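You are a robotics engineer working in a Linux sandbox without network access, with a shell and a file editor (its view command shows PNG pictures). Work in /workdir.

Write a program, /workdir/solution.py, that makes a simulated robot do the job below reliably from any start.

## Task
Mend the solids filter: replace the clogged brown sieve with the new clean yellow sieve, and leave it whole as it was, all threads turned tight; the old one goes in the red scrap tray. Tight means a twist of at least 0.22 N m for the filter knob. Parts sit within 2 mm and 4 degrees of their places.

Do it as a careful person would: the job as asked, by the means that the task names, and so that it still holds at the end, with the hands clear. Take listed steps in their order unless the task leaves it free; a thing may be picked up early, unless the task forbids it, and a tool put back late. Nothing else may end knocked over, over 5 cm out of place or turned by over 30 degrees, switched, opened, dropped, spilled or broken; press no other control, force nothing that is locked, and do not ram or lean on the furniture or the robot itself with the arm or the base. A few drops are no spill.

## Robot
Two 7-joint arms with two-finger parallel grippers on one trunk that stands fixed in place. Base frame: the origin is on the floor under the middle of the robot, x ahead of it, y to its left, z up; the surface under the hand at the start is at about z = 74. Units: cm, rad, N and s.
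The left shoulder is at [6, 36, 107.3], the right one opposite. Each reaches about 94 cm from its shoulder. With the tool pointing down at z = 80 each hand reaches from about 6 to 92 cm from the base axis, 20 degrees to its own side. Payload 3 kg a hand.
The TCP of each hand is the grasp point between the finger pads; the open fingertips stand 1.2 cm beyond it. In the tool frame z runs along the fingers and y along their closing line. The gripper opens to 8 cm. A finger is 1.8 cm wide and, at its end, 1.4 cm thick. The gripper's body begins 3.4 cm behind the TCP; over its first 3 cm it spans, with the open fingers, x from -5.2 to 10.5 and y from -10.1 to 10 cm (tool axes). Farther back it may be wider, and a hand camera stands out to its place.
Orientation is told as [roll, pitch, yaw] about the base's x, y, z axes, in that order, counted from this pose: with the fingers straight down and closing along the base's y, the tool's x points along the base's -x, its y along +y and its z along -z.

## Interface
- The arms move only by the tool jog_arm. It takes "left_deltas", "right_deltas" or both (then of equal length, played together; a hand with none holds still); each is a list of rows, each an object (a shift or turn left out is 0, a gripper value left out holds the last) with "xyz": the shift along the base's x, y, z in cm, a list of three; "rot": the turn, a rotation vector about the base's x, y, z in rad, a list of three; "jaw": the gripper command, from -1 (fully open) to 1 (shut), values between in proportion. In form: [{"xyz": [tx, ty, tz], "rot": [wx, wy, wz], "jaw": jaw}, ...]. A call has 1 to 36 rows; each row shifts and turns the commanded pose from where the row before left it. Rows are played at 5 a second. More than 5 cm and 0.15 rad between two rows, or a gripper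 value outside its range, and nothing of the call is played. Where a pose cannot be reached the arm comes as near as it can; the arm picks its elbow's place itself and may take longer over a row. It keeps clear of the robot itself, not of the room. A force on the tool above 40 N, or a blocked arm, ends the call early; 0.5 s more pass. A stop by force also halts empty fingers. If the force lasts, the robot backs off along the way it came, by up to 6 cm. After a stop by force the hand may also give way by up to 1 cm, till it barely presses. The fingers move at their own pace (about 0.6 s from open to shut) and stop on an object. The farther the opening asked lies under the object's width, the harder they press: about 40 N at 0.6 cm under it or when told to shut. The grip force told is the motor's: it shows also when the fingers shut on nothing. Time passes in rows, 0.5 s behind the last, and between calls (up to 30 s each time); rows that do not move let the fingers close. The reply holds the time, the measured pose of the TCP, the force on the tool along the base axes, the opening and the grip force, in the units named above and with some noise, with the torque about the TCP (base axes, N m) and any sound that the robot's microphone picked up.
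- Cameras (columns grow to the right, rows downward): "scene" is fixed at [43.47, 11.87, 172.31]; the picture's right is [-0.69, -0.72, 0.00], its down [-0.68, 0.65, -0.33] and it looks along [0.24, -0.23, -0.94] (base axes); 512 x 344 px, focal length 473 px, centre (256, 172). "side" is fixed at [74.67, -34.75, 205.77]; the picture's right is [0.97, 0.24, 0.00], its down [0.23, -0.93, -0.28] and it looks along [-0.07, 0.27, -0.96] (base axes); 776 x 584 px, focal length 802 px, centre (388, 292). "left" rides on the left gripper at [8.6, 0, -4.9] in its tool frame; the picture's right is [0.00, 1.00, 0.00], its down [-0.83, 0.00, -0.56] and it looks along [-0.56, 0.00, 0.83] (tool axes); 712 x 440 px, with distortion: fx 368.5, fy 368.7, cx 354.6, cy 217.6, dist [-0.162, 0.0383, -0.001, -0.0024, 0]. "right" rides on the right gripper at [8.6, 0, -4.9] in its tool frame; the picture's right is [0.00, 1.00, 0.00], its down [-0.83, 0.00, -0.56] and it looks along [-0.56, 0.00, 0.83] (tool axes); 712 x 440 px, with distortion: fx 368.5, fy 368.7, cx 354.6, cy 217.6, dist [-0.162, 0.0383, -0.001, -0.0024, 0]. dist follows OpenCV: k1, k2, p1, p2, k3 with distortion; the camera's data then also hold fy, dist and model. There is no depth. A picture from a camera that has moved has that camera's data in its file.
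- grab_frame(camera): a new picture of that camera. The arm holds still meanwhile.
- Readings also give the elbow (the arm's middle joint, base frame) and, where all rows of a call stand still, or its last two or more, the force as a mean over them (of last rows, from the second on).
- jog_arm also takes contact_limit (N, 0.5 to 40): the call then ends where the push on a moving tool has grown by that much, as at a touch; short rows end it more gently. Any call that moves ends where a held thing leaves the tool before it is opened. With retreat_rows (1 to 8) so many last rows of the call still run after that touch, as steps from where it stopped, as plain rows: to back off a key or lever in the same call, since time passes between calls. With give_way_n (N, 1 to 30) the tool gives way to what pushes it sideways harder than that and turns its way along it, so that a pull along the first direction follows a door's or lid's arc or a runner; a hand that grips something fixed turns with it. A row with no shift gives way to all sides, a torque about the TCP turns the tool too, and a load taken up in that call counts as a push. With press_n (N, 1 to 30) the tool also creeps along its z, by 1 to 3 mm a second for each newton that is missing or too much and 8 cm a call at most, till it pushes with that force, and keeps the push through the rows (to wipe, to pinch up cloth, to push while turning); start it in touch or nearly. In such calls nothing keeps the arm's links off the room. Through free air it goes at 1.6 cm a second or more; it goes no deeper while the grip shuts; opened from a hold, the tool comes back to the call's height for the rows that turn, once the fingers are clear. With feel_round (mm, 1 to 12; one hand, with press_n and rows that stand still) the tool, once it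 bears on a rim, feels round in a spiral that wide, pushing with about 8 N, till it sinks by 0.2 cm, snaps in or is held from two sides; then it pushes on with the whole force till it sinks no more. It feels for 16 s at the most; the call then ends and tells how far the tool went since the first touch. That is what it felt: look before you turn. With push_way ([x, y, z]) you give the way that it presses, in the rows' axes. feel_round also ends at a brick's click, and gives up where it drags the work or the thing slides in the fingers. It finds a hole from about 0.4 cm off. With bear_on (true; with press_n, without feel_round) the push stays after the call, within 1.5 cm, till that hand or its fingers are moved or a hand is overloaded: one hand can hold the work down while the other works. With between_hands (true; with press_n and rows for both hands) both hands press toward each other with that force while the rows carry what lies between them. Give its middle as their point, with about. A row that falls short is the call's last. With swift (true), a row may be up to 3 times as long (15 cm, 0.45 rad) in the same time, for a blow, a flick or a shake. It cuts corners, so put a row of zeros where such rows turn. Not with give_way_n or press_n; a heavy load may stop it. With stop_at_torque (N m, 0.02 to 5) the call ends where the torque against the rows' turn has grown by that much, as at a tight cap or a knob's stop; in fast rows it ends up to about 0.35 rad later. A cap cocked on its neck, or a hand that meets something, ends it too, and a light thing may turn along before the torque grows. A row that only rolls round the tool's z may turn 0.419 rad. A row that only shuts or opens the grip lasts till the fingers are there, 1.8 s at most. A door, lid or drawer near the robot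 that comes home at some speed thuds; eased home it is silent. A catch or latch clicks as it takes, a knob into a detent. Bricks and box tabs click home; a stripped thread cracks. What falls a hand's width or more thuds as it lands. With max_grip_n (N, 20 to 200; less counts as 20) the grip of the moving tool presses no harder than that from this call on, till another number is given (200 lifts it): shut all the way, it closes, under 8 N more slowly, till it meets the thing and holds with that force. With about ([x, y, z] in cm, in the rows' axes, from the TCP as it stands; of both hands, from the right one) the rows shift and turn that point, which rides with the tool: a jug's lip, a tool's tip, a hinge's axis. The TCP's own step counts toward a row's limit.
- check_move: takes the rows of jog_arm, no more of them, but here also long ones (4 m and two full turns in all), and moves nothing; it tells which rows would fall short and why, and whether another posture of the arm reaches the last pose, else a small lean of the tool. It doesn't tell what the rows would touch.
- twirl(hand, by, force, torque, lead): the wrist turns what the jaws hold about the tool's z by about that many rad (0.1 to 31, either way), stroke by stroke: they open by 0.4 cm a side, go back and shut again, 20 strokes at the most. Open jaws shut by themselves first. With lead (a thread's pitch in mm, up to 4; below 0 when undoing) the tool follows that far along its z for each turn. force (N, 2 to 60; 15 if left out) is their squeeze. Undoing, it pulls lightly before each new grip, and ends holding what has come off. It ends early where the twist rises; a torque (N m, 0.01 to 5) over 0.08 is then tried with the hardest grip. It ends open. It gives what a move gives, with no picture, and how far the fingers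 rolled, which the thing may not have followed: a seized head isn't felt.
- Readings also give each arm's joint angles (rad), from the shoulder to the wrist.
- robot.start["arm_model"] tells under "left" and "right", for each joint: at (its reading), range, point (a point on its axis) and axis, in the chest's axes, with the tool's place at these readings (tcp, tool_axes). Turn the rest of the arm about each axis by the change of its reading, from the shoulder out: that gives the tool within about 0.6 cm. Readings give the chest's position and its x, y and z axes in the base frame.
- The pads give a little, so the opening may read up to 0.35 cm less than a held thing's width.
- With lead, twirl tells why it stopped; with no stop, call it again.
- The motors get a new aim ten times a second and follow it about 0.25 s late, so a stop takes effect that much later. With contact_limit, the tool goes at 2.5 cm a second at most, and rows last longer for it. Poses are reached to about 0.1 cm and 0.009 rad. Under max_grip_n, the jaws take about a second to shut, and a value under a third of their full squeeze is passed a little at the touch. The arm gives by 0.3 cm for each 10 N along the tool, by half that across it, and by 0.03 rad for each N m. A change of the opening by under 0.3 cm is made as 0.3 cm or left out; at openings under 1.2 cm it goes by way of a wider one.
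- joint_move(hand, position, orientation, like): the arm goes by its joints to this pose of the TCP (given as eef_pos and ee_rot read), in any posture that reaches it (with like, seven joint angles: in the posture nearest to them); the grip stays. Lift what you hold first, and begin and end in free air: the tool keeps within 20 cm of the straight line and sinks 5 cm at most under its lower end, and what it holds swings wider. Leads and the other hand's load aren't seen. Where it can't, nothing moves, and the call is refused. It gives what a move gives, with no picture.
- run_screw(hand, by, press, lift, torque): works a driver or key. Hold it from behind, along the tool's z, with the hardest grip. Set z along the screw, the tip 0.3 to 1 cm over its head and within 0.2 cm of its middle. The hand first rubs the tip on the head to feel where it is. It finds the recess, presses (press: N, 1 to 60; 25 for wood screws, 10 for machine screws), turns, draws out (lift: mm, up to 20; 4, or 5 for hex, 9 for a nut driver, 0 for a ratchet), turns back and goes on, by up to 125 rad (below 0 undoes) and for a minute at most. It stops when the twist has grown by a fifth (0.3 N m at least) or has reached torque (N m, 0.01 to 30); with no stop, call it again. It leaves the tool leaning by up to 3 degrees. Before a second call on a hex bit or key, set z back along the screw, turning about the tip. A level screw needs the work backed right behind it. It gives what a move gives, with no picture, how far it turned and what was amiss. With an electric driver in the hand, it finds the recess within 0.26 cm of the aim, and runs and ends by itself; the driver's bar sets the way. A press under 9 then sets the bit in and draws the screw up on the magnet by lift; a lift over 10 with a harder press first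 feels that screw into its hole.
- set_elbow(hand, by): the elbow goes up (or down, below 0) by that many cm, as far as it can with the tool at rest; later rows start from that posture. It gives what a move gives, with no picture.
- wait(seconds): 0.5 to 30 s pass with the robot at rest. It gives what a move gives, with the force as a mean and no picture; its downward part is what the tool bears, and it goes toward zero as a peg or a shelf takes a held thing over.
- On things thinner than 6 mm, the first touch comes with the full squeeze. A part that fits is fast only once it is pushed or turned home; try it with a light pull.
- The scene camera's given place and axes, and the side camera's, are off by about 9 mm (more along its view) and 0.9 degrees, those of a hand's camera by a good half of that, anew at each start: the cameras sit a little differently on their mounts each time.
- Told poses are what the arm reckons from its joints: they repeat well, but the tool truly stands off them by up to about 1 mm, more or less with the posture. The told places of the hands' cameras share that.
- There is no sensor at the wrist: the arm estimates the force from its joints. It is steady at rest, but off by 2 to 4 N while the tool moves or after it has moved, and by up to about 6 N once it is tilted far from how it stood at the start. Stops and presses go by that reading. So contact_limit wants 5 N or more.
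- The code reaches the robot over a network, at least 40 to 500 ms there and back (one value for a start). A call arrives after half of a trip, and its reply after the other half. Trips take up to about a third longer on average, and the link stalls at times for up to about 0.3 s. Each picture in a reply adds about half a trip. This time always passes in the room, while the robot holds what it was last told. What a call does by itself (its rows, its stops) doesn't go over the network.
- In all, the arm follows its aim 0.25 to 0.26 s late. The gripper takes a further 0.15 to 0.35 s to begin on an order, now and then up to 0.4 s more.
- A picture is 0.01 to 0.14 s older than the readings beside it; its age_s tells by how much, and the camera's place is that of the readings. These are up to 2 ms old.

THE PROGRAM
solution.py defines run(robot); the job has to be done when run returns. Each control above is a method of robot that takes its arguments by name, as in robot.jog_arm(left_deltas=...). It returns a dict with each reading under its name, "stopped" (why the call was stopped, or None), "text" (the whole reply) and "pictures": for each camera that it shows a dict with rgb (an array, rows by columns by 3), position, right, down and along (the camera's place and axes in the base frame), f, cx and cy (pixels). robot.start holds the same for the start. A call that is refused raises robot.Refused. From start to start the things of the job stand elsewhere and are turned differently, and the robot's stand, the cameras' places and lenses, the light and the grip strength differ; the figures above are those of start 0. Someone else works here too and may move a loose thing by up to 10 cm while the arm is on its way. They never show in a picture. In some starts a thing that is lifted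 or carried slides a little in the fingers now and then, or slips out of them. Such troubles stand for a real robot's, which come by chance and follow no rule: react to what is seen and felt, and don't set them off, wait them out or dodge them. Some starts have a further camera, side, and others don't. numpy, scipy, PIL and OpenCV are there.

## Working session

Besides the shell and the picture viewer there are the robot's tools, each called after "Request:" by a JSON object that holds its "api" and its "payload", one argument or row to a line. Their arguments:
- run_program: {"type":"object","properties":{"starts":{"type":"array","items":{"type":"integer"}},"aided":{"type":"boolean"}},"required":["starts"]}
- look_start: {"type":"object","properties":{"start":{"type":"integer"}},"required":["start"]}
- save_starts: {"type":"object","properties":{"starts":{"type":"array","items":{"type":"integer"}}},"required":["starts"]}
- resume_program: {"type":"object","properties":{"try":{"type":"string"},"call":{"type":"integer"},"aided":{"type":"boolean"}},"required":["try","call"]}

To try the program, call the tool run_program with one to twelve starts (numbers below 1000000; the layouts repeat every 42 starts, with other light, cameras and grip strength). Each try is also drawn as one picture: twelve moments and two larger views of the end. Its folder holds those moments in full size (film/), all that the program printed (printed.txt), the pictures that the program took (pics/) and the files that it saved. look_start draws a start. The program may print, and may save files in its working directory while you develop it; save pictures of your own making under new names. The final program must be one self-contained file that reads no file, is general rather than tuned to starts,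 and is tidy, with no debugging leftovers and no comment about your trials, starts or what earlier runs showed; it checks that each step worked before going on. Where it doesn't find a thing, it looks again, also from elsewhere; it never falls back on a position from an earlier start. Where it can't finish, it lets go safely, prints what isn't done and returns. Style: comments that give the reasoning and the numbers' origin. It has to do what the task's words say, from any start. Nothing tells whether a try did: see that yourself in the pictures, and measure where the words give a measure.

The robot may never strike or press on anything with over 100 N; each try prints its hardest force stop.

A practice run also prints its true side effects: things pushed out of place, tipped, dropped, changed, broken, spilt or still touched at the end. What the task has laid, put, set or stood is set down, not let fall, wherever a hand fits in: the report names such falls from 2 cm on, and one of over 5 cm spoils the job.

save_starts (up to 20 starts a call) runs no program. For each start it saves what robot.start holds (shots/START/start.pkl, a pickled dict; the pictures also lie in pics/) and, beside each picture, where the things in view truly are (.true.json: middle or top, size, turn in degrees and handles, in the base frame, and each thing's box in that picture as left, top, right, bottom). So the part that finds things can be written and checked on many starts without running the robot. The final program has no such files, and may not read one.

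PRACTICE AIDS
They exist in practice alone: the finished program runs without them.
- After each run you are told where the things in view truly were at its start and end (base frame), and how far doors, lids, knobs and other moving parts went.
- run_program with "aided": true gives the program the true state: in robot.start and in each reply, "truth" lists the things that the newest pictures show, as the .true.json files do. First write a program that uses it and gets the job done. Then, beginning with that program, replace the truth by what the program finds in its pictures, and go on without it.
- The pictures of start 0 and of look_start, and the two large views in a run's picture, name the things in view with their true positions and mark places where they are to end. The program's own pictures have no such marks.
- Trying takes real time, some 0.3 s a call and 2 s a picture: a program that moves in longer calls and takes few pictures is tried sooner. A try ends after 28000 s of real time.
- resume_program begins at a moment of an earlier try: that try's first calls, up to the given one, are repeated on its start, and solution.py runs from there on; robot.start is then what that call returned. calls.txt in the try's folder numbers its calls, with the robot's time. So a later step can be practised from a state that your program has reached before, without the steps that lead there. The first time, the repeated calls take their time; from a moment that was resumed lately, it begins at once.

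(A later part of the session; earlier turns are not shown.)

View /workdir/v/m1.png

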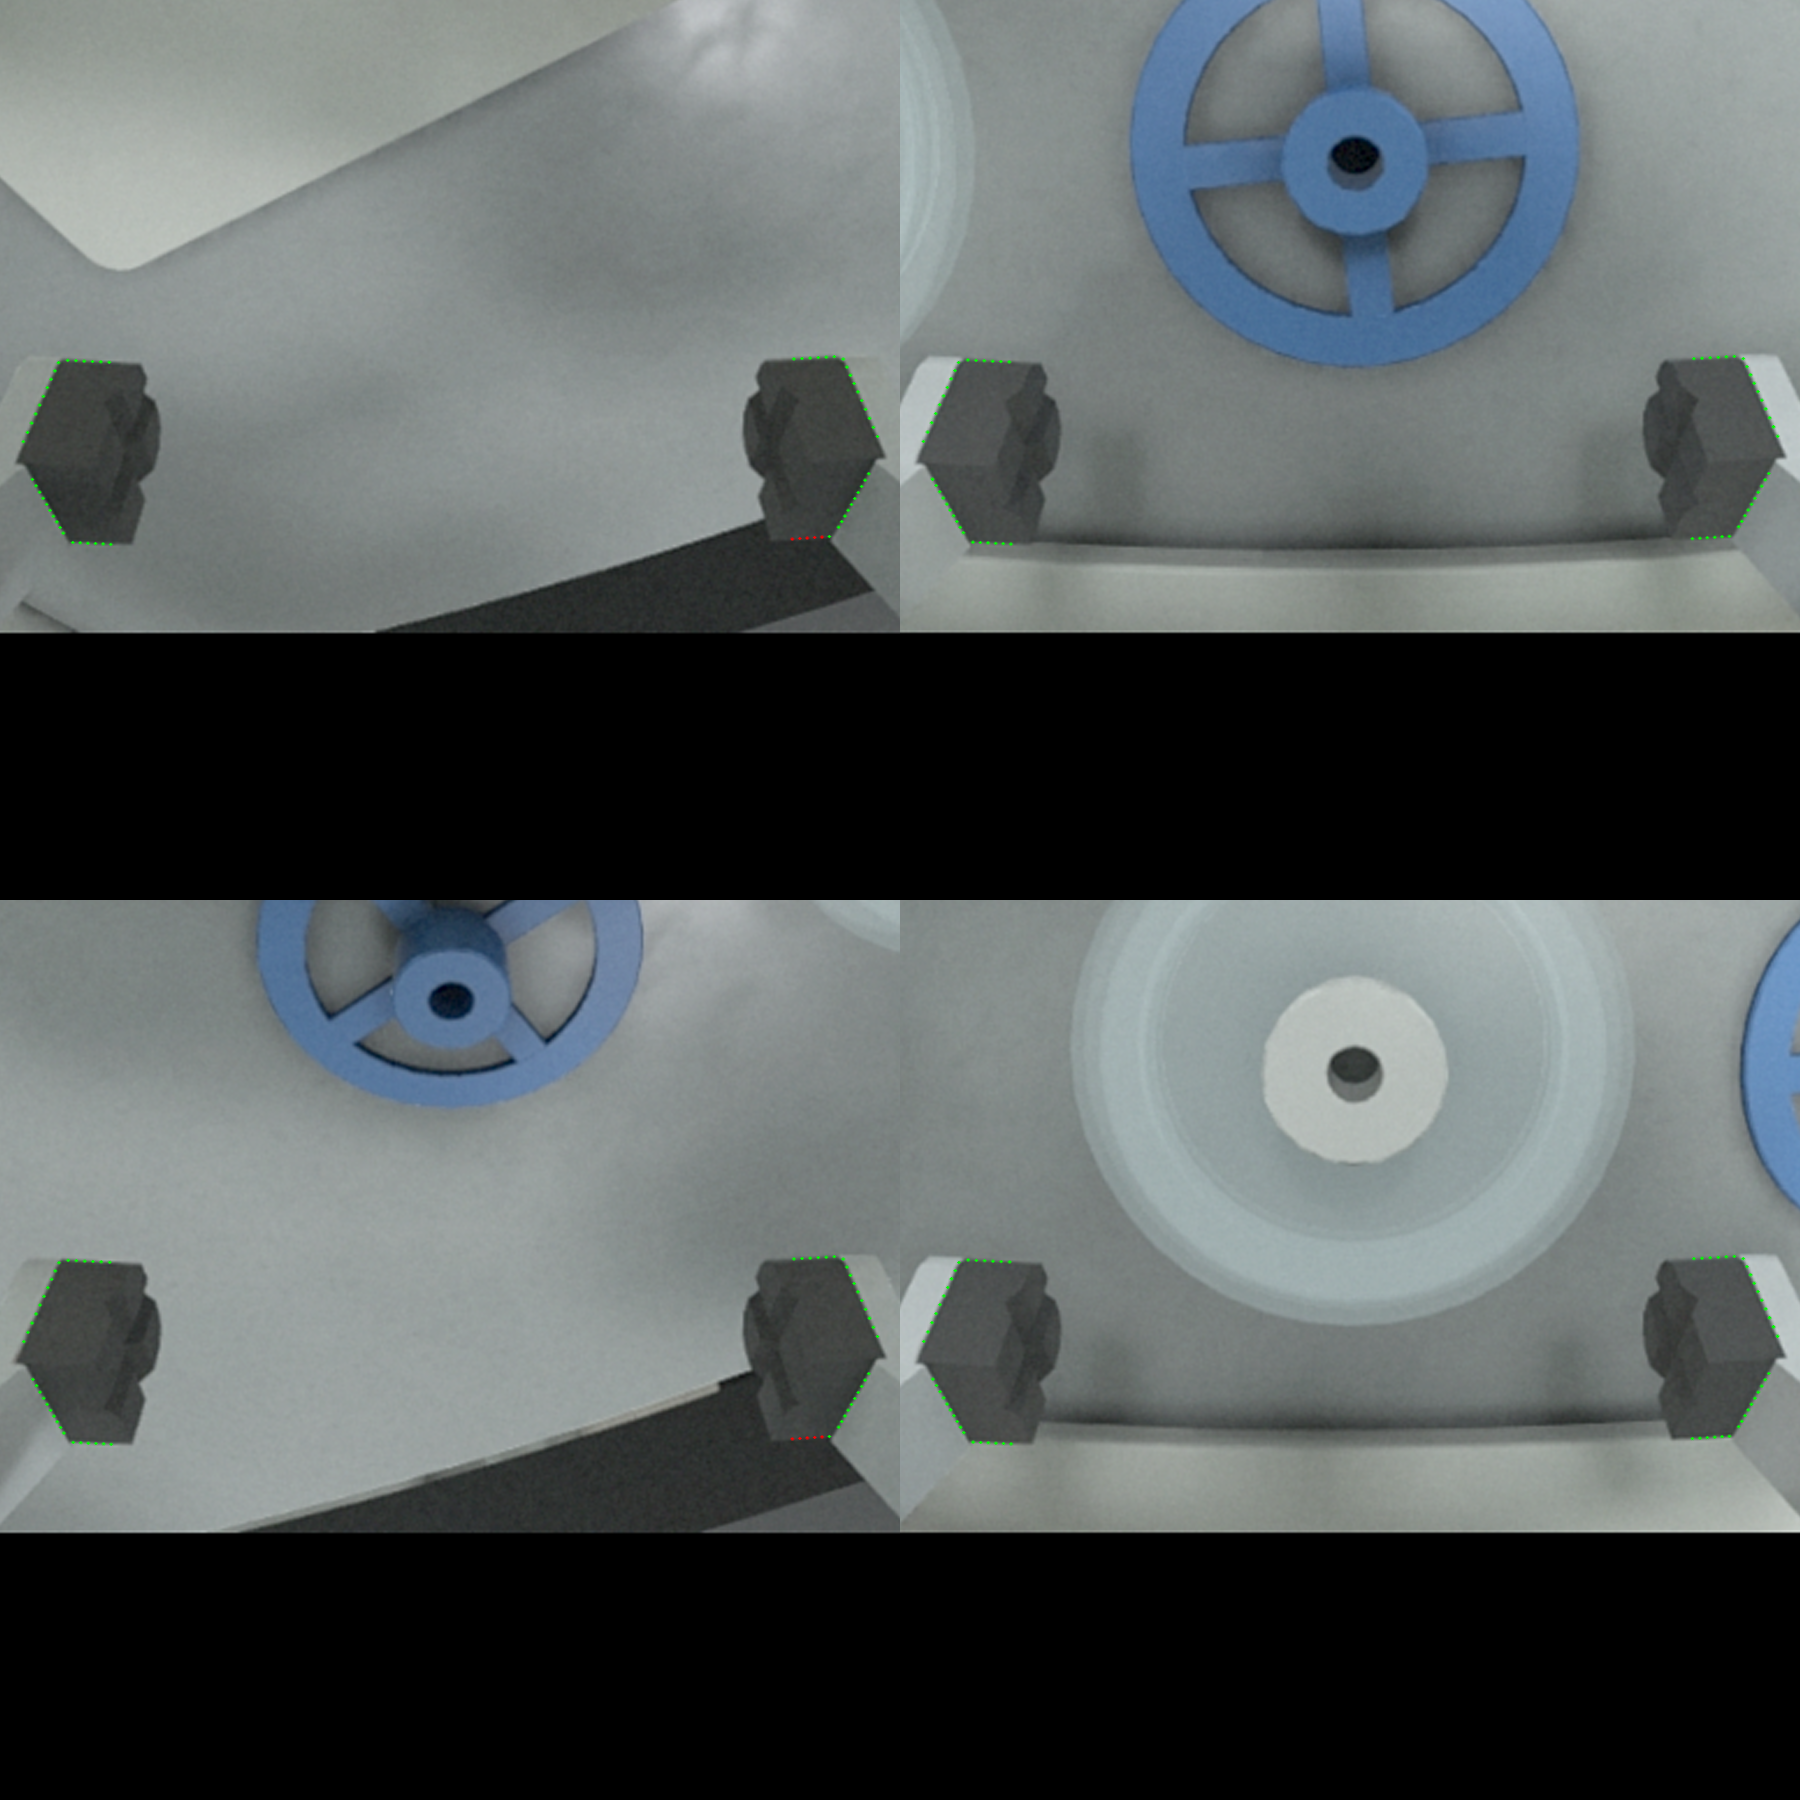

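```bash
cd /workdir && ls && cat lib.py && cat body.py && cat geo.py && cat tr.py
```

```text
ba.py
body.py
geo.py
geo0.pkl
lib.py
mont.py
pics
runs
shots
solution.py
start0
t2.py
t3.py
t4.py
t5.py
t6.py
t7.py
t8.py
tr.py
v
import numpy as np, cv2, math
from scipy.spatial.transform import Rotation as Rot
R0=np.diag([-1.,1.,-1.])
class Arm:
    def __init__(s,robot,hand):
        s.r=robot; s.h=hand; s.last=robot.start; s.jaw=-1.
    def upd(s,rep):
        s.last=rep; return rep
    @property
    def pos(s): return np.array(s.last[s.h+'_eef_pos'],float)
    @property
    def rot(s): return Rot.from_euler('xyz',s.last[s.h+'_ee_rot'])
    @property
    def width(s): return s.last[s.h+'_grip_width']
    def jog(s,rows,**k):
        return s.upd(s.r.jog_arm(**{s.h+'_deltas':rows},**k))
    def go(s,p,rpy=None,step=4.5,jaw=None,**k):
        d=np.array(p,float)-s.pos
        w=np.zeros(3) if rpy is None else (Rot.from_euler('xyz',rpy)*s.rot.inv()).as_rotvec()
        n=max(1,math.ceil(np.linalg.norm(d)/step),math.ceil(np.linalg.norm(w)/.14))
        rows=[{'xyz':(d/n).tolist(),'rot':(w/n).tolist()} for i in range(n)]
        if jaw is not None: rows[0]['jaw']=jaw
        while rows:
            rep=s.jog(rows[:36],**k); rows=rows[36:]
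            if rep['stopped']: print('STOP',rep['stopped']); break
        return rep
    def grip(s,jaw,**k): return s.jog([{'jaw':jaw}],**k)
    def pic(s,cam=None): return s.r.grab_frame(camera=cam or s.h)
    def show(s,tag=''):
        l=s.last;h=s.h
        print(tag,'t',l['clock'],'pos',l[h+'_eef_pos'],'rot',l[h+'_ee_rot'],'F',l[h+'_ft_force'],'T',l[h+'_wrist_torque'],'w',l[h+'_grip_width'],l[h+'_grasp_force'],'stop',l['stopped'])
def T(robot,name):
    for t in robot.start['truth']:
        if t['name']==name: return t
def tr(rep,*names):
    for t in rep.get('truth',[]):
        if any(n in t['name'] for n in names): print('   truth',t['name'],t.get('centre'),t.get('yaw'),t.get('tilt'))
def jw(w): return 1-w/4
def roll(A,ang,jaw=None,**k):
    n=math.ceil(abs(ang)/.41); ax=-(A.rot.as_matrix()@R0)[:,2]
    rows=[{'rot':(ax*ang/n).tolist()} for i in range(n)]
    if jaw is not None: rows=[{'jaw':jaw}]+rows
    return A.jog(rows,**k)
import json
LOG=[]
def snap(A,tag):
    A.jog([{}]); rep=A.pic(); LOG.append(dict(tag=tag,hand=A.h,pos=A.pos.tolist(),rot=A.last[A.h+'_ee_rot'],w=A.width,cam=rep['pictures'][A.h]['position'].tolist(),truth=rep['truth']))
    json.dump(LOG,open('log.json','w')); return rep
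def run(robot):
    R=Arm(robot,'right'); L=Arm(robot,'left')
    R.upd(robot.wait(seconds=.5)); L.upd(R.last)
    k=np.array([68.1,-1.5])
    R.go([*k,90],[0,0,0],jaw=-1); snap(R,'bowl')
    R.go([*k,98],[0,0,0]); snap(R,'bowl')
    R.go([63,-1.5,88],[0,-.35,0]); snap(R,'bowl')
    R.go([*k,91],[0,0,0]); roll(R,1.5); snap(R,'bowl'); roll(R,1.6); snap(R,'bowl')
    R.go([*k,90],[0,.58,3.1]); snap(R,'bowl')
    R.go([*k,92],[0,0,3.1]); roll(R,-3.1)
    for tag,xy,z in [('new',[58.2,18.1],80),('baffle',[47.2,2],76),('lid',[46.9,-10],77.3),('knob',[47.2,-21.9],75.7)]:
        R.go([*xy,92],[0,0,0]); R.go([*xy,z+3],[0,0,0]); snap(R,tag)
        R.go([xy[0]+3,xy[1],z+4],[0,.5,0]); snap(R,tag)
        R.go([xy[0]-4,xy[1],z+2],[0,-.3,0]); snap(R,tag)
        R.go([*xy,z+8],[0,0,0]); roll(R,2.6); snap(R,tag); roll(R,-2.6)
    R.go([*k,92],[0,0,0],jaw=jw(2.9)); roll(R,3.14)
    th=.58
    R.go([k[0]-.2,k[1],87],[0,th,3.14],step=2); R.go([k[0]-.2,k[1],84.5],[0,th,3.14],step=1); 
    R.jog([{'xyz':[0,0,(82.55-R.pos[2])/8]}]*8,contact_limit=6); R.show('down'); snap(R,'oldgrip')
    R.grip(1); R.show('gripped')
    R.jog([{'xyz':[0,0,.5]}]*22,contact_limit=10); R.show('lifted'); tr(snap(R,'oldheld'),'brown','bowl')
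    R.go([65.4,-25,R.pos[2]]); R.go([65.4,-25,82]); snap(R,'oldheld'); R.jog([{'xyz':[0,0,-.25]}]*10,contact_limit=5); R.show('put')
    R.grip(jw(4)); R.go([65.4,-25,88]); tr(snap(R,'tray'),'brown'); R.go([65.4,-25,95]); 
    R.go([58.0,18.1,95]); R.go([58.0,18.1,85],[0,th,3.14]); snap(R,'new'); R.go([58.0,18.1,80.15],step=1); snap(R,'new'); R.grip(1); R.show('gripped')
    R.go([58.0,18.1,94],step=2); tr(snap(R,'newheld'),'yellow'); R.go([k[0]-.2,k[1],94]); tr(snap(R,'newheld'),'yellow','bowl'); R.show()
import numpy as np, cv2, json
def load(f):
    c=json.load(open(f.replace('.png','.json'))); c={k:(np.array(v) if isinstance(v,list) else v) for k,v in c.items()}
    c['rgb']=cv2.imread(f)[...,::-1].copy(); return c
def proj(c,P):
    P=np.asarray(P,float)-c['position']
    z=P@c['along']; x=P@c['right']/z; y=P@c['down']/z
    if 'dist' in c:
        k1,k2,p1,p2,k3=c['dist']; r2=x*x+y*y; g=1+r2*(k1+r2*(k2+r2*k3))
        x,y=x*g+2*p1*x*y+p2*(r2+2*x*x),y*g+p1*(r2+2*y*y)+2*p2*x*y
    return np.stack([c['f']*x+c['cx'],c.get('fy',c['f'])*y+c['cy']],-1)
def ortho(c,z,x0,x1,y0,y1,s):
    X,Y=np.meshgrid(np.arange(x1,x0,-1/s),np.arange(y1,y0,-1/s),indexing='ij')
    uv=proj(c,np.stack([X,Y,np.full_like(X,z)],-1)).astype(np.float32)
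    return cv2.remap(c['rgb'],uv[...,0],uv[...,1],cv2.INTER_LINEAR)
import json,glob,pickle,numpy as np
def truth(s):
    T={}
    for f in glob.glob(f'shots/{s}/pics/*.true.json'):
        for t in json.load(open(f))['things']: T[t['name']]=t
    return T
if __name__=='__main__':
  for s in range(46):
    T=truth(s); d=pickle.load(open(f'shots/{s}/start.pkl','rb'))
    print(s, d['left_eef_pos'], d['right_eef_pos'], d['chest position'], list(d['pictures']))
    for n,t in sorted(T.items()): print('    ',n,t.get('centre',t.get('top')),t['size'],t['yaw'],t.get('foot_top_z'))
```

```bash
cd /workdir && cat ba.py && cat t7.py && cat t8.py && ls runs runs/007_start0 runs/007_start0/pics shots/0 shots/0/pics
```

```text
import numpy as np, cv2, json, glob
from scipy.spatial.transform import Rotation as Rot
from scipy.optimize import least_squares
from geo import load
np.set_printoptions(precision=3,suppress=True,linewidth=200)
R0=np.diag([-1.,1.,-1.])
MP=np.array([8.6,0,-4.9]); s_,c_=0.5625,0.8268
MR=np.array([[0,1,0],[-c_,0,-s_],[-s_,0,c_]]).T
class V:
    def __init__(s,f,off=np.array([-.155,-.11,.105]),w=8.):
        s.f=f; c=s.c=load(f); s.im=cv2.GaussianBlur(c['rgb'].astype(np.float32),(0,0),.8)
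        s.R=Rot.from_matrix(np.stack([c['right'],c['down'],c['along']],1)@MR.T).as_matrix(); s.p=c['position']-off-s.R@MP; s.w=w
    def cam(s,m): return s.p+s.R@(MP+m[:3]), s.R@MR@Rot.from_rotvec(m[3:6]).as_matrix()
    def proj(s,P,m):
        p,R=s.cam(m); Q=(P-p)@R; x=Q[...,0]/Q[...,2]; y=Q[...,1]/Q[...,2]; c=s.c
        k1,k2,p1,p2,k3=c['dist']; r2=x*x+y*y; g=1+r2*(k1+r2*(k2+r2*k3))
        x,y=x*g+2*p1*x*y+p2*(r2+2*x*x),y*g+p1*(r2+2*y*y)+2*p2*x*y
        return np.stack([c['f']*x+c['cx'],c['fy']*y+c['cy']],-1)
    def fmask(s,m):
        M=np.zeros(s.im.shape[:2],np.uint8)
        for sg in (1,-1):
            for (y0,y1,z0),(y2,y3,z1) in [((-.1,1.5,1.3),(-.1,1.5,-.75)),((.7,1.5,-.3),(1.2,2.8,-2.4)),((0,2.8,-2.4),(0,2.8,-3.4))]:
                P=np.array([[x,sg*(s.w/2+y),z] for x in (-1.05,1.05) for y,z in ((y0,z0),(y1,z0),(y2,z1),(y3,z1))])
                cv2.fillConvexPoly(M,cv2.convexHull(s.proj(P@s.R.T+s.p,m).astype(np.int32)),1)
        return cv2.dilate(M,np.ones((7,7)))
def seek(v,uv,n,col,reach):
    st=np.arange(-reach-1,reach+1.01,.5); t=n[:,::-1]*[1,-1]
    G=(uv[:,None,None]+st[None,:,None,None]*n[:,None,None]+np.array([-2,-1,0,1,2])[None,None,:,None]*t[:,None,None]).astype(np.float32).reshape(len(uv),-1,2)
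    pr=cv2.remap(v.im,G[...,0],G[...,1],cv2.INTER_LINEAR,borderMode=cv2.BORDER_REPLICATE).reshape(len(uv),len(st),5,3).mean(2)
    d=(pr[:,:-4]-pr[:,4:]); r=np.linalg.norm(d,axis=2)/1.7 if col is None else d@np.array(col,float); st=st[2:-2]
    k=np.argmax(r*np.exp(-.25*(st/reach)**2),1); ok=(k>0)&(k<len(st)-1); k=np.clip(k,1,len(st)-2); i=np.arange(len(uv))
    a,b,c=r[i,k-1],r[i,k],r[i,k+1]; o=st[k]+.5*np.clip((a-c)/(2*np.minimum(a-2*b+c,-1e-6)),-1,1)
    return o,np.where(ok,b,0)
def hidden(P,cam,solids):
    d=cam-P; d/=np.linalg.norm(d,axis=1)[:,None]; Q=P[:,None]+d[:,None]*np.arange(.15,12,.08)[None,:,None]
    r=np.hypot(Q[...,0],Q[...,1]); h=np.zeros(len(P),bool)
    for a,b,z0,z1 in solids: h|=((r>a)&(r<b)&(Q[...,2]>z0)&(Q[...,2]<z1)).any(1)
    return h
def solve(par,sig,groups,reaches=(10,8,6,4,3,2,2),verbose=True):
    """par: name->value; groups(par)-> list of (view, key, pts, outward, colour, visible)"""
    names=[n for n in par if n in sig]; x0=np.array([par[n] for n in names],float); S=np.array([sig[n] for n in names]); x=x0.copy()
    P=lambda x:{**par,**dict(zip(names,x))}
    M=lambda p,v:np.array([p[getattr(v,'mk','m')+str(i)] for i in range(6)])
    for reach in reaches:
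        p=P(x); obs=[]
        for j,(v,key,pts,out,col,vis) in enumerate(groups(p,True)):
            m=M(p,v); uv=v.proj(pts,m); tg=v.proj(pts+.01*out[0],m)-uv; n=tg[:,::-1]*[1,-1]; n/=np.linalg.norm(n,axis=1)[:,None]
            n*=np.sign(((v.proj(pts+.01*out[1],m)-uv)*n).sum(1))[:,None]
            ok=vis&(uv[:,0]>8)&(uv[:,0]<704)&(uv[:,1]>8)&(uv[:,1]<432)
            if not key.startswith('f_'):
                if not hasattr(v,'fm') or reach>4: v.fm=v.fmask(m)
                ok[ok]&=v.fm[uv[ok,1].astype(int),uv[ok,0].astype(int)]==0
            if ok.sum()==0: obs.append(None); continue
            o,s=seek(v,uv[ok],n[ok],col,reach); w=np.clip((s-3)/12,0,1)
            obs.append((ok,uv[ok]+o[:,None]*n[ok],n[ok],w,s))
        def res(x,split=False):
            p=P(x); r=[]
            for ob,(v,key,pts,out,col,vis) in zip(obs,groups(p,False)):
                if ob is None: continue
                e=((v.proj(pts[ob[0]],M(p,v))-ob[1])*ob[2]).sum(1)
                r.append((key,v,e,ob) if split else e*ob[3])
            return r if split else np.concatenate(r+[(x-x0)/S])
        for it in range(3):
            r=res(x); J=np.stack([(res(x+1e-4*e)-r)/1e-4 for e in np.eye(len(x))],1)
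            w=1/(1+(r/(reach*.25))**2); w[-len(x):]=1
            x=x-np.linalg.solve(J.T@(J*w[:,None]),J.T@(r*w))
    out=res(x,True)
    if verbose:
        for key in sorted({o[0] for o in out}):
            e=np.concatenate([o[2] for o in out if o[0]==key]); w=np.concatenate([o[3][3] for o in out if o[0]==key]); s=np.concatenate([o[3][4] for o in out if o[0]==key])
            print('  ',key,len(e),'w %.2f'%w.mean(),'str %.0f'%np.median(s),'mad %.2f'%np.median(abs(e[w>.2])) if (w>.2).any() else '')
    return P(x),out
def draw(out,views,fn,cols=3,size=640):
    from mont import mont
    ims=[]
    for v in views:
        o=[x for x in out if x[1] is v]; A=np.concatenate([x[3][1] for x in o]); lo=A.min(0)-10; hi=A.max(0)+10; c=(lo+hi)/2; h=max(hi-lo)/2; k=size/2/h
        im=cv2.warpAffine((255*(v.c['rgb'][...,::-1]/255.)**.65).astype('uint8'),np.array([[k,0,size/2-k*c[0]],[0,k,size/2-k*c[1]]]),(size,size),flags=cv2.INTER_CUBIC)
        for key,_,e,ob in o:
            for t,n,ee,w in zip(ob[1],ob[2],e,ob[3]):
                q=(t+ee*n-c)*k+size/2; cv2.circle(im,(int(q[0]*16),int(q[1]*16)),16,(0,255,0) if w>.2 and abs(ee)<1 else (0,0,255),-1,cv2.LINE_AA,4)
        ims.append(im)
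    mont(ims,cols,fn)
def ring(o,r,z,n=72,side=None,v=None,m=None,solids=None,vis=True,lobes=None):
    a=np.arange(n)*2*np.pi/n; u=np.stack([np.cos(a),np.sin(a),0*a],1); t=np.stack([-np.sin(a),np.cos(a),0*a],1)
    if lobes is not None:
        k,amp,ph=lobes; r=r+amp*np.cos(k*(a-ph)); t=t*r[:,None]-u*(amp*k*np.sin(k*(a-ph)))[:,None]; P=u*r[:,None]+[0,0,z]
    else: P=u*r+[0,0,z]
    ok=None
    if vis:
        cam=v.cam(m)[0]-o; ok=~hidden(P,cam,solids); f=((cam-P)*u).sum(1)
        if side=='far': ok&=f<0
        if side=='near': ok&=f>0
    return P+o,(t,u),ok
def logviews(run):
    L=json.load(open(f'runs/{run}/log.json')); fs=sorted(glob.glob(f'runs/{run}/pics/*_right.png')+glob.glob(f'runs/{run}/pics/*_left.png'))[-len(L):]
    out=[]
    for l,f in zip(L,fs):
        v=V(f,w=l['w']); assert np.allclose(v.c['position'],l['cam']); v.tag=l['tag']; v.log=l; out.append(v)
    return out
from ba import *
import pickle
VS=logviews('009_start0')
LUM=np.ones(3)/3; YEL=np.array([.5,.5,-1]); BLU=np.array([-1,0,1.]); BRO=np.array([1,0,-1.])
M0=dict(m0=.62,m1=-.135,m2=-.88,m3=-.002,m4=.0206,m5=-.0043)
mm=lambda p:np.array([p['m%d'%i] for i in range(6)])
def gb(p,vis):
    m=mm(p); o=np.array([p['x'],p['y'],0]); G=[]
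    S=[(4.4,4.8,75,p['z']-.03),(0,.5,75,87.5)]
    for v in VS[:6]:
        kw=dict(v=v,m=m,solids=S,vis=vis)
        P,t,ok=ring(o,p['ro'],p['z'],side='far',**kw); G.append((v,'out',P,t,-LUM,ok))
        P,t,ok=ring(o,p['r1'],p['z']+p['dz'],side='near',**kw); G.append((v,'r1',P,t,-LUM,ok))
        P,t,ok=ring(o,p['r2'],p['z']+p['dz'],**kw); G.append((v,'r2',P,t,LUM,ok))
        P,t,ok=ring(o,p['ri'],p['z'],**kw); G.append((v,'in',P,t,-LUM,ok))
        kw['solids']=[(4.35,5,75,83.4),(0,.45,75,87.5)]
        P,t,ok=ring(o+[p['hx'],p['hy'],0],p['hr'],p['hz'],**kw); G.append((v,'oldhub',P,t,BRO,ok))
    return G
def gn(p,vis):
    m=mm(p); o=np.array([p['nx'],p['ny'],p['nz']]); G=[]
    S=[(3.72,3.97,0,p['n_h']-.03),(0.5,1.07,0,4.77)]
    for v in [VS[i] for i in (6,7,9,26,29)]:
        kw=dict(v=v,m=m,solids=S,vis=vis)
        P,t,ok=ring(o,p['n_ro'],p['n_h'],**kw); G.append((v,'n_out',P,t,YEL,ok))
        P,t,ok=ring(o,p['n_ri'],p['n_h'],**kw); G.append((v,'n_in',P,t,-YEL,ok))
        P,t,ok=ring(o,p['n_rh'],4.8,n=36,**kw); G.append((v,'n_hub',P,t,YEL,ok))
        P,t,ok=ring(o,p['n_rb'],4.8,n=18,**kw); G.append((v,'n_bore',P,t,-YEL,ok))
        P,t,ok=ring(o,p['n_rf'],p['n_zf'],side='near',**kw); G.append((v,'n_foot',P,t,YEL,ok))
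    return G
def gf(p,vis):
    m=mm(p); o=np.array([p['bx'],p['by'],p['bz']]); G=[]
    S=[(3.1,4.07,0,p['b_h']-.03),(0.5,1.12,0,1.77)]
    for v in VS[10:14]:
        kw=dict(v=v,m=m,solids=S,vis=vis)
        P,t,ok=ring(o,p['b_ro'],p['b_h'],side='far',**kw); G.append((v,'b_out',P,t,BLU,ok))
        P,t,ok=ring(o,p['b_ro'],p['b_zf'],side='near',**kw); G.append((v,'b_foot',P,t,BLU,ok))
        P,t,ok=ring(o,p['b_ri'],p['b_h'],side='near',**kw); G.append((v,'b_in',P,t,-BLU,ok))
        P,t,ok=ring(o,p['b_rh'],1.8,n=36,**kw); G.append((v,'b_hub',P,t,np.array([0,.5,.5]),ok))
        P,t,ok=ring(o,p['b_rb'],1.8,n=18,**kw); G.append((v,'b_bore',P,t,np.array([0,-.5,-.5]),ok))
    return G
def gl(p,vis):
    m=mm(p); o=np.array([p['lx'],p['ly'],p['lz']]); G=[]
    S=[(0.5,1.47,p['l_zb']+.03,3.27)]
    for v in VS[14:18]:
        kw=dict(v=v,m=m,solids=S,vis=vis)
        P,t,ok=ring(o,p['l_ro'],p['l_h'],side='far',**kw); G.append((v,'l_out',P,t,np.array([0,.5,.5]),ok))
        P,t,ok=ring(o,p['l_rf'],p['l_zf'],side='near',**kw); G.append((v,'l_foot',P,t,np.array([0,.5,.5]),ok))
        P,t,ok=ring(o,p['l_rh'],3.3,n=36,**kw); G.append((v,'l_hub',P,t,None,ok))
        P,t,ok=ring(o,p['l_rh'],p['l_zb'],n=36,side='near',**kw); G.append((v,'l_hubfoot',P,t,None,ok))
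        P,t,ok=ring(o,p['l_rb'],3.3,n=18,**kw); G.append((v,'l_bore',P,t,-LUM,ok))
    return G
def gk(p,vis):
    m=mm(p); o=np.array([p['kx'],p['ky'],p['kz']]); G=[]
    S=[(0.5,1.7,p['k_zb']+.03,1.57)]
    for v in VS[18:22]:
        kw=dict(v=v,m=m,solids=S,vis=vis); lb=(12,p['k_a'],p['k_ph'])
        P,t,ok=ring(o,p['k_r'],1.6,side='far',lobes=lb,n=96,**kw); G.append((v,'k_top',P,t,-LUM,ok))
        P,t,ok=ring(o,p['k_r'],p['k_zb'],side='near',lobes=lb,n=96,**kw); G.append((v,'k_foot',P,t,-LUM,ok))
        P,t,ok=ring(o,p['k_rb'],1.6,n=18,**kw); G.append((v,'k_bore',P,t,-LUM,ok))
    return G
def pr(p,sig): print({k:round(float(p[k]),3) for k in sig})
P=dict(M0); SIG={}
def stage(g,pos,shape,reaches=(8,6,4,3)):
    global P
    P.update(pos); P.update(shape); s={k:.3 for k in pos}
    P,out=solve(P,s,g,reaches=reaches,verbose=False); s.update({k:.15 for k in shape})
    P,out=solve(P,s,g,reaches=(4,3,3,2,2) if len(reaches)>2 else reaches); pr(P,s); SIG.update(s); return out
stage(gb,dict(x=68.06,y=-1.505,z=83.42,hx=0,hy=0),dict(ro=4.98,r1=4.85,r2=4.58,ri=4.37,dz=0,hr=1.1,hz=82.2),(2,2))
stage(gn,dict(nx=61.7,ny=12.6,nz=75),dict(n_ro=4,n_ri=3.7,n_h=2.8,n_rh=1.1,n_rb=.44,n_rf=4,n_zf=0.1))
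stage(gf,dict(bx=47.2,by=2,bz=74),dict(b_ro=4.1,b_ri=3.1,b_h=.3,b_rh=1.15,b_rb=.44,b_zf=0))
stage(gl,dict(lx=46.9,ly=-10,lz=74),dict(l_ro=5.2,l_rf=5.2,l_h=1.1,l_zf=.5,l_rh=1.5,l_rb=.44,l_zb=1.7))
stage(gk,dict(kx=47.2,ky=-21.9,kz=74,k_ph=np.radians(-21)),dict(k_r=1.93,k_a=.06,k_zb=.5,k_rb=.38))
SIG.update(m0=1,m1=1,m2=1,m3=.02,m4=.02,m5=.02)
P,out=solve(P,SIG,lambda p,v:gb(p,v)+gn(p,v)+gf(p,v)+gl(p,v)+gk(p,v),reaches=(3,2,2)); pr(P,SIG); print(mm(P).round(4).tolist())
pickle.dump(P,open('geo0.pkl','wb'))
draw(out,[VS[i] for i in (0,5,6,7,10,11,14,15,16,18,19,20)],'v/m1.png',4,500)
from ba import *
import pickle
VS=logviews('009_start0'); P=pickle.load(open('geo0.pkl','rb'))
LUM=np.ones(3)/3
def line(v,a,b,out,n=10):
    a,b,out=map(np.array,(a,b,out)); Q=a+(b-a)*np.linspace(0,1,n)[:,None]; PP=[];T=[];O=[]
    for sg in (1,-1):
        f=np.array([1,sg,1]); PP.append((Q+[0,v.w/2,0])*f); T.append(np.tile((b-a)*f,(n,1))); O.append(np.tile(out*f,(n,1)))
    return np.vstack(PP)@v.R.T+v.p,(np.vstack(T)@v.R.T,np.vstack(O)@v.R.T),np.ones(2*n,bool)
views=[VS[i] for i in (0,3,5,9,11,13,15,17,19,21)]
def g(p,vis):
    G=[]
    for v in views:
        P,t,ok=line(v,[.85,.3,p['tip']],[.85,.85,p['tip2']],[0,0,1],6); G.append((v,'f_tip',P,t,-LUM,ok))
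        P,t,ok=line(v,[.87,p['y0'],.9],[.9,p['y1'],-.3],[0,1,0]); G.append((v,'f_side',P,t,-LUM,ok))
        P,t,ok=line(v,[.6,p['y2'],-.6],[-.6,p['y3'],-.6],[0,1,0]); G.append((v,'f_back',P,t,-LUM,ok))
        P,t,ok=line(v,[-.9,.3,p['bk']],[-.9,.8,p['bk2']],[-1,0,0],6); G.append((v,'f_far',P,t,-LUM,ok))
    return G
s=dict(tip=1.2,tip2=1.2,y0=1.0,y1=1.0,y2=1.0,y3=1.0,bk=-.6,bk2=-.6); P.update(s)
P,out=solve(P,{k:.3 for k in s},g,reaches=(10,8,5,3,2,2)); print({k:round(float(P[k]),3) for k in s})
for key,v,e,ob in out:
    if key in('f_side','f_tip'): n=len(e)//2; print(key,v.w,e[:n].mean().round(2),e[n:].mean().round(2))
draw(out,views[3:7],'v/m1.png',2,900)
runs:
004_start0
005_start0
006_start0
007_start0
008_start0
009_start0

runs/007_start0:
calls.txt
film
film.png
pics
printed.txt
solution.py

runs/007_start0/pics:
000_left.json
000_left.png
000_right.json
000_right.png
000_scene.json
000_scene.png
000_side.json
000_side.png
003_right.json
003_right.png
006_right.json
006_right.png
008_right.json
008_right.png
010_right.json
010_right.png
013_right.json
013_right.png
047_right.json
047_right.png
057_right.json
057_right.png
066_right.json
066_right.png
071_right.json
071_right.png
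076_right.json
076_right.png
078_right.json
078_right.png
080_right.json
080_right.png
084_right.json
084_right.png
086_right.json
086_right.png
088_right.json
088_right.png
091_right.json
091_right.png
096_right.json
096_right.png
098_right.json
098_right.png
100_right.json
100_right.png
104_right.json
104_right.png
106_right.json
106_right.png
108_right.json
108_right.png
112_right.json
112_right.png
114_right.json
114_right.png
119_right.json
119_right.png
121_right.json
121_right.png
123_right.json
123_right.png
127_right.json
127_right.png

shots/0:
pics
start.pkl

shots/0/pics:
000_left.json
000_left.png
000_left.true.json
000_right.json
000_right.png
000_right.true.json
000_scene.json
000_scene.png
000_scene.true.json
000_side.json
000_side.png
000_side.true.json
```

View /workdir/start0/pics/000_scene.png

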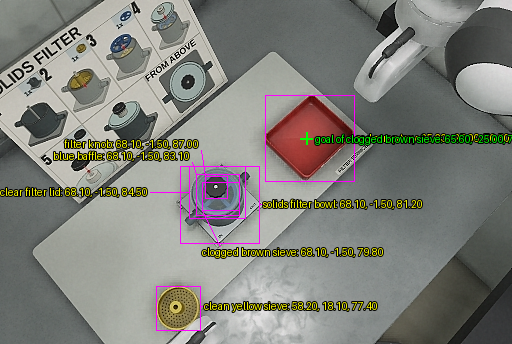

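View /workdir/start0/pics/000_side.png

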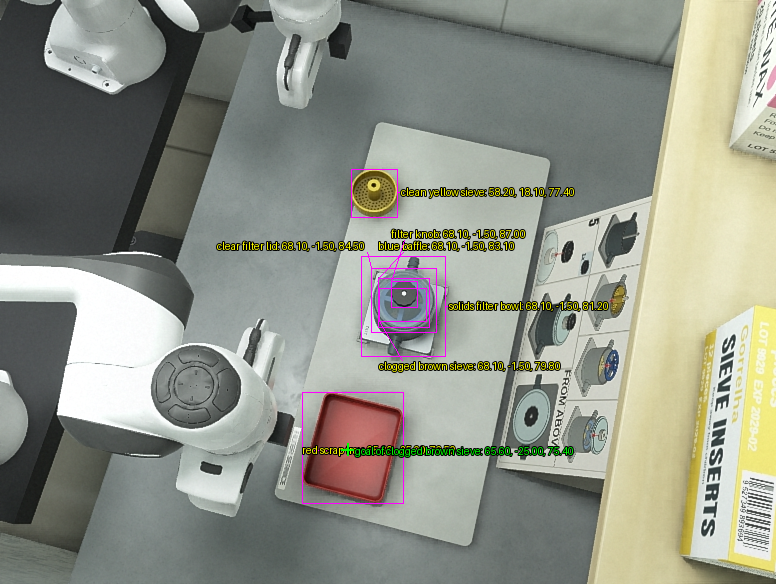

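```bash
cd /workdir && cat mont.py && python3 mont.py v/a.png 3 660 runs/007_start0/pics/003_right.png runs/007_start0/pics/008_right.png runs/007_start0/pics/013_right.png runs/007_start0/pics/057_right.png runs/007_start0/pics/066_right.png runs/007_start0/pics/071_right.png runs/007_start0/pics/078_right.png runs/007_start0/pics/084_right.png runs/007_start0/pics/091_right.png runs/007_start0/pics/098_right.png shots/0/pics/000_right.png shots/0/pics/000_left.png && cat runs/007_start0/solution.py | tail -60; cat shots/0/pics/000_side.true.json
```

```text
import cv2,sys,numpy as np
def mont(files,cols,out,w=None):
    ims=[cv2.imread(f) if isinstance(f,str) else f for f in files]
    ims=[i for i in ims if i is not None]
    if w is None: w=ims[0].shape[1]
    h=int(ims[0].shape[0]*w/ims[0].shape[1])
    ims=[cv2.resize(i,(w,h),interpolation=cv2.INTER_AREA if w<i.shape[1] else cv2.INTER_CUBIC) for i in ims]
    while len(ims)%cols: ims.append(np.zeros_like(ims[0]))
    cv2.imwrite(out,np.vstack([np.hstack(ims[i:i+cols]) for i in range(0,len(ims),cols)]))
if __name__=='__main__':
    mont(sys.argv[4:],int(sys.argv[2]),sys.argv[1],int(sys.argv[3]) or None)
        n=max(1,math.ceil(np.linalg.norm(d)/step),math.ceil(np.linalg.norm(w)/.14))
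        rows=[{'xyz':(d/n).tolist(),'rot':(w/n).tolist()} for i in range(n)]
        if jaw is not None: rows[0]['jaw']=jaw
        while rows:
            rep=s.jog(rows[:36],**k); rows=rows[36:]
            if rep['stopped']: print('STOP',rep['stopped']); break
        return rep
    def grip(s,jaw,**k): return s.jog([{'jaw':jaw}],**k)
    def pic(s,cam=None): return s.r.grab_frame(camera=cam or s.h)
    def show(s,tag=''):
        l=s.last;h=s.h
        print(tag,'t',l['clock'],'pos',l[h+'_eef_pos'],'rot',l[h+'_ee_rot'],'F',l[h+'_ft_force'],'T',l[h+'_wrist_torque'],'w',l[h+'_grip_width'],l[h+'_grasp_force'],'stop',l['stopped'])
def T(robot,name):
    for t in robot.start['truth']:
        if t['name']==name: return t
import time
def tr(rep,*names):
    for t in rep.get('truth',[]):
        if any(n in t['name'] for n in names): print('   truth',t['name'],t.get('centre'),t.get('yaw'),t.get('tilt'))
def jw(w): return 1-w/4
def roll(A,ang,jaw=None,**k):
    n=math.ceil(abs(ang)/.41); ax=-(A.rot.as_matrix()@R0)[:,2]
    rows=[{'rot':(ax*ang/n).tolist()} for i in range(n)]
    if jaw is not None: rows=[{'jaw':jaw}]+rows
    return A.jog(rows,**k)
def run(robot):
    R=Arm(robot,'right'); L=Arm(robot,'left')
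    k=np.array([68.1,-1.5]); t0=time.time()
    L.go([45,32,100],[0,0,0])
    R.go([*k,93],[0,0,0]); R.show('above'); R.pic()
    roll(R,4.2); R.show('rolled'); R.pic()
    roll(R,-1.8); R.show('rolled'); R.pic()
    roll(R,-1.8); R.show('rolled'); R.pic()
    roll(R,-1.6); R.show('rolled'); R.pic()
    R.go([*k,87.7],step=2,jaw=jw(5.5)); R.show('at')
    for i in range(9):
        R.grip(1,max_grip_n=30); R.show('grip')
        roll(R,5.2); R.show('turned')
        if i>=5:
            R.jog([{'xyz':[0,0,.2]}]*3,contact_limit=6); R.show('pull'); tr(R.pic(),'knob','bowl')
            if not R.last['stopped']: break
            R.grip(jw(5.2)); R.jog([{'xyz':[0,0,87.8+.104*i-R.pos[2]]}])
        else:
            R.jog([{'jaw':jw(5.2)},{'xyz':[0,0,.104]}])
        roll(R,-5.2); R.show('back')
        print('real',time.time()-t0)
    R.jog([{'xyz':[0,0,1]}]*3); roll(R,-4.2); R.go([*k,92],[0,0,0]); R.show('up'); tr(R.pic(),'knob')
    def put(xy,z):
        R.go([*xy,R.pos[2]],[0,0,0]); R.go([*xy,z+1.5]); R.jog([{'xyz':[0,0,-.25]}]*10,contact_limit=5); R.show('put'); tr(R.pic(),'knob','lid','baffle')
        R.grip(jw(R.width+2)); R.pic(); R.go([*xy,z+6]); tr(R.pic(),'knob','lid','baffle'); R.go([*xy,92])
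    put([47,-22],75.5)
    R.go([*k,92],[0,0,0],jaw=jw(5)); R.pic(); R.go([*k,86.2],step=2); R.show('lid'); R.pic(); R.grip(1); R.show('gripped'); R.pic()
    R.jog([{'xyz':[0,0,.5]}]*13,contact_limit=15); R.show('lifted'); tr(R.pic(),'lid','baffle')
    put([47,-10],77.3)
    R.go([*k,92],[0,0,0],jaw=jw(4)); R.pic(); R.go([*k,86],step=2); R.pic(); R.jog([{'xyz':[0,0,-.25]}]*10,contact_limit=5); R.show('baffle'); R.pic()
    R.jog([{'xyz':[0,0,.3]}]); R.grip(1); R.show('gripped'); R.pic()
    R.jog([{'xyz':[0,0,.5]}]*14,contact_limit=15); R.show('lifted'); tr(R.pic(),'sieve','baffle')
    put([47,2],76)
    R.go([*k,92],[0,0,0],jaw=jw(4)); R.pic()
    print('real',time.time()-t0)
{"time_s": 0.0, "things": [{"name": "clean yellow sieve", "centre": [58.2, 18.1, 77.4], "size": [8.0, 8.0, 4.8], "yaw": -152.0, "tilt": 0, "foot_top_z": [75.0, 79.8], "box": [351, 169, 397, 217]}, {"name": "blue baffle", "centre": [68.1, -1.5, 83.1], "size": [8.2, 8.2, 1.8], "yaw": -90.0, "tilt": 0, "foot_top_z": [82.2, 84.0], "box": [378, 278, 429, 327]}, {"name": "clear filter lid", "centre": [68.1, -1.5, 84.5], "size": [10.4, 10.4, 3.3], "yaw": -90.0, "tilt": 0, "foot_top_z": [82.9, 86.2], "box": [371, 268, 436, 332]}, {"name": "filter knob", "centre": [68.1, -1.5, 87.0], "size": [4.0, 4.0, 1.6], "yaw": -90.0, "tilt": 0, "foot_top_z": [86.2, 87.8], "box": [391, 281, 417, 307]}, {"name": "clogged brown sieve", "centre": [68.1, -1.5, 79.8], "size": [8.0, 8.0, 4.8], "yaw": -90.0, "tilt": 0, "foot_top_z": [77.4, 82.2], "box": [379, 288, 426, 321]}, {"name": "filter scrap", "top": [65.6, -25.0, 75.4], "size": [13.8, 11.8], "yaw": -90.0}, {"name": "red scrap tray", "centre": [65.6, -25.0, 76.5], "size": [15.0, 13.0, 3.0], "yaw": -90.0, "tilt": 0, "foot_top_z": [75.0, 78.0], "box": [302, 392, 403, 503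]}, {"name": "solids filter bowl", "centre": [68.1, -1.5, 81.2], "size": [15.8, 12.0, 12.5], "yaw": -90.0, "tilt": 0, "foot_top_z": [75.0, 87.5], "box": [361, 256, 445, 356]}]}
```

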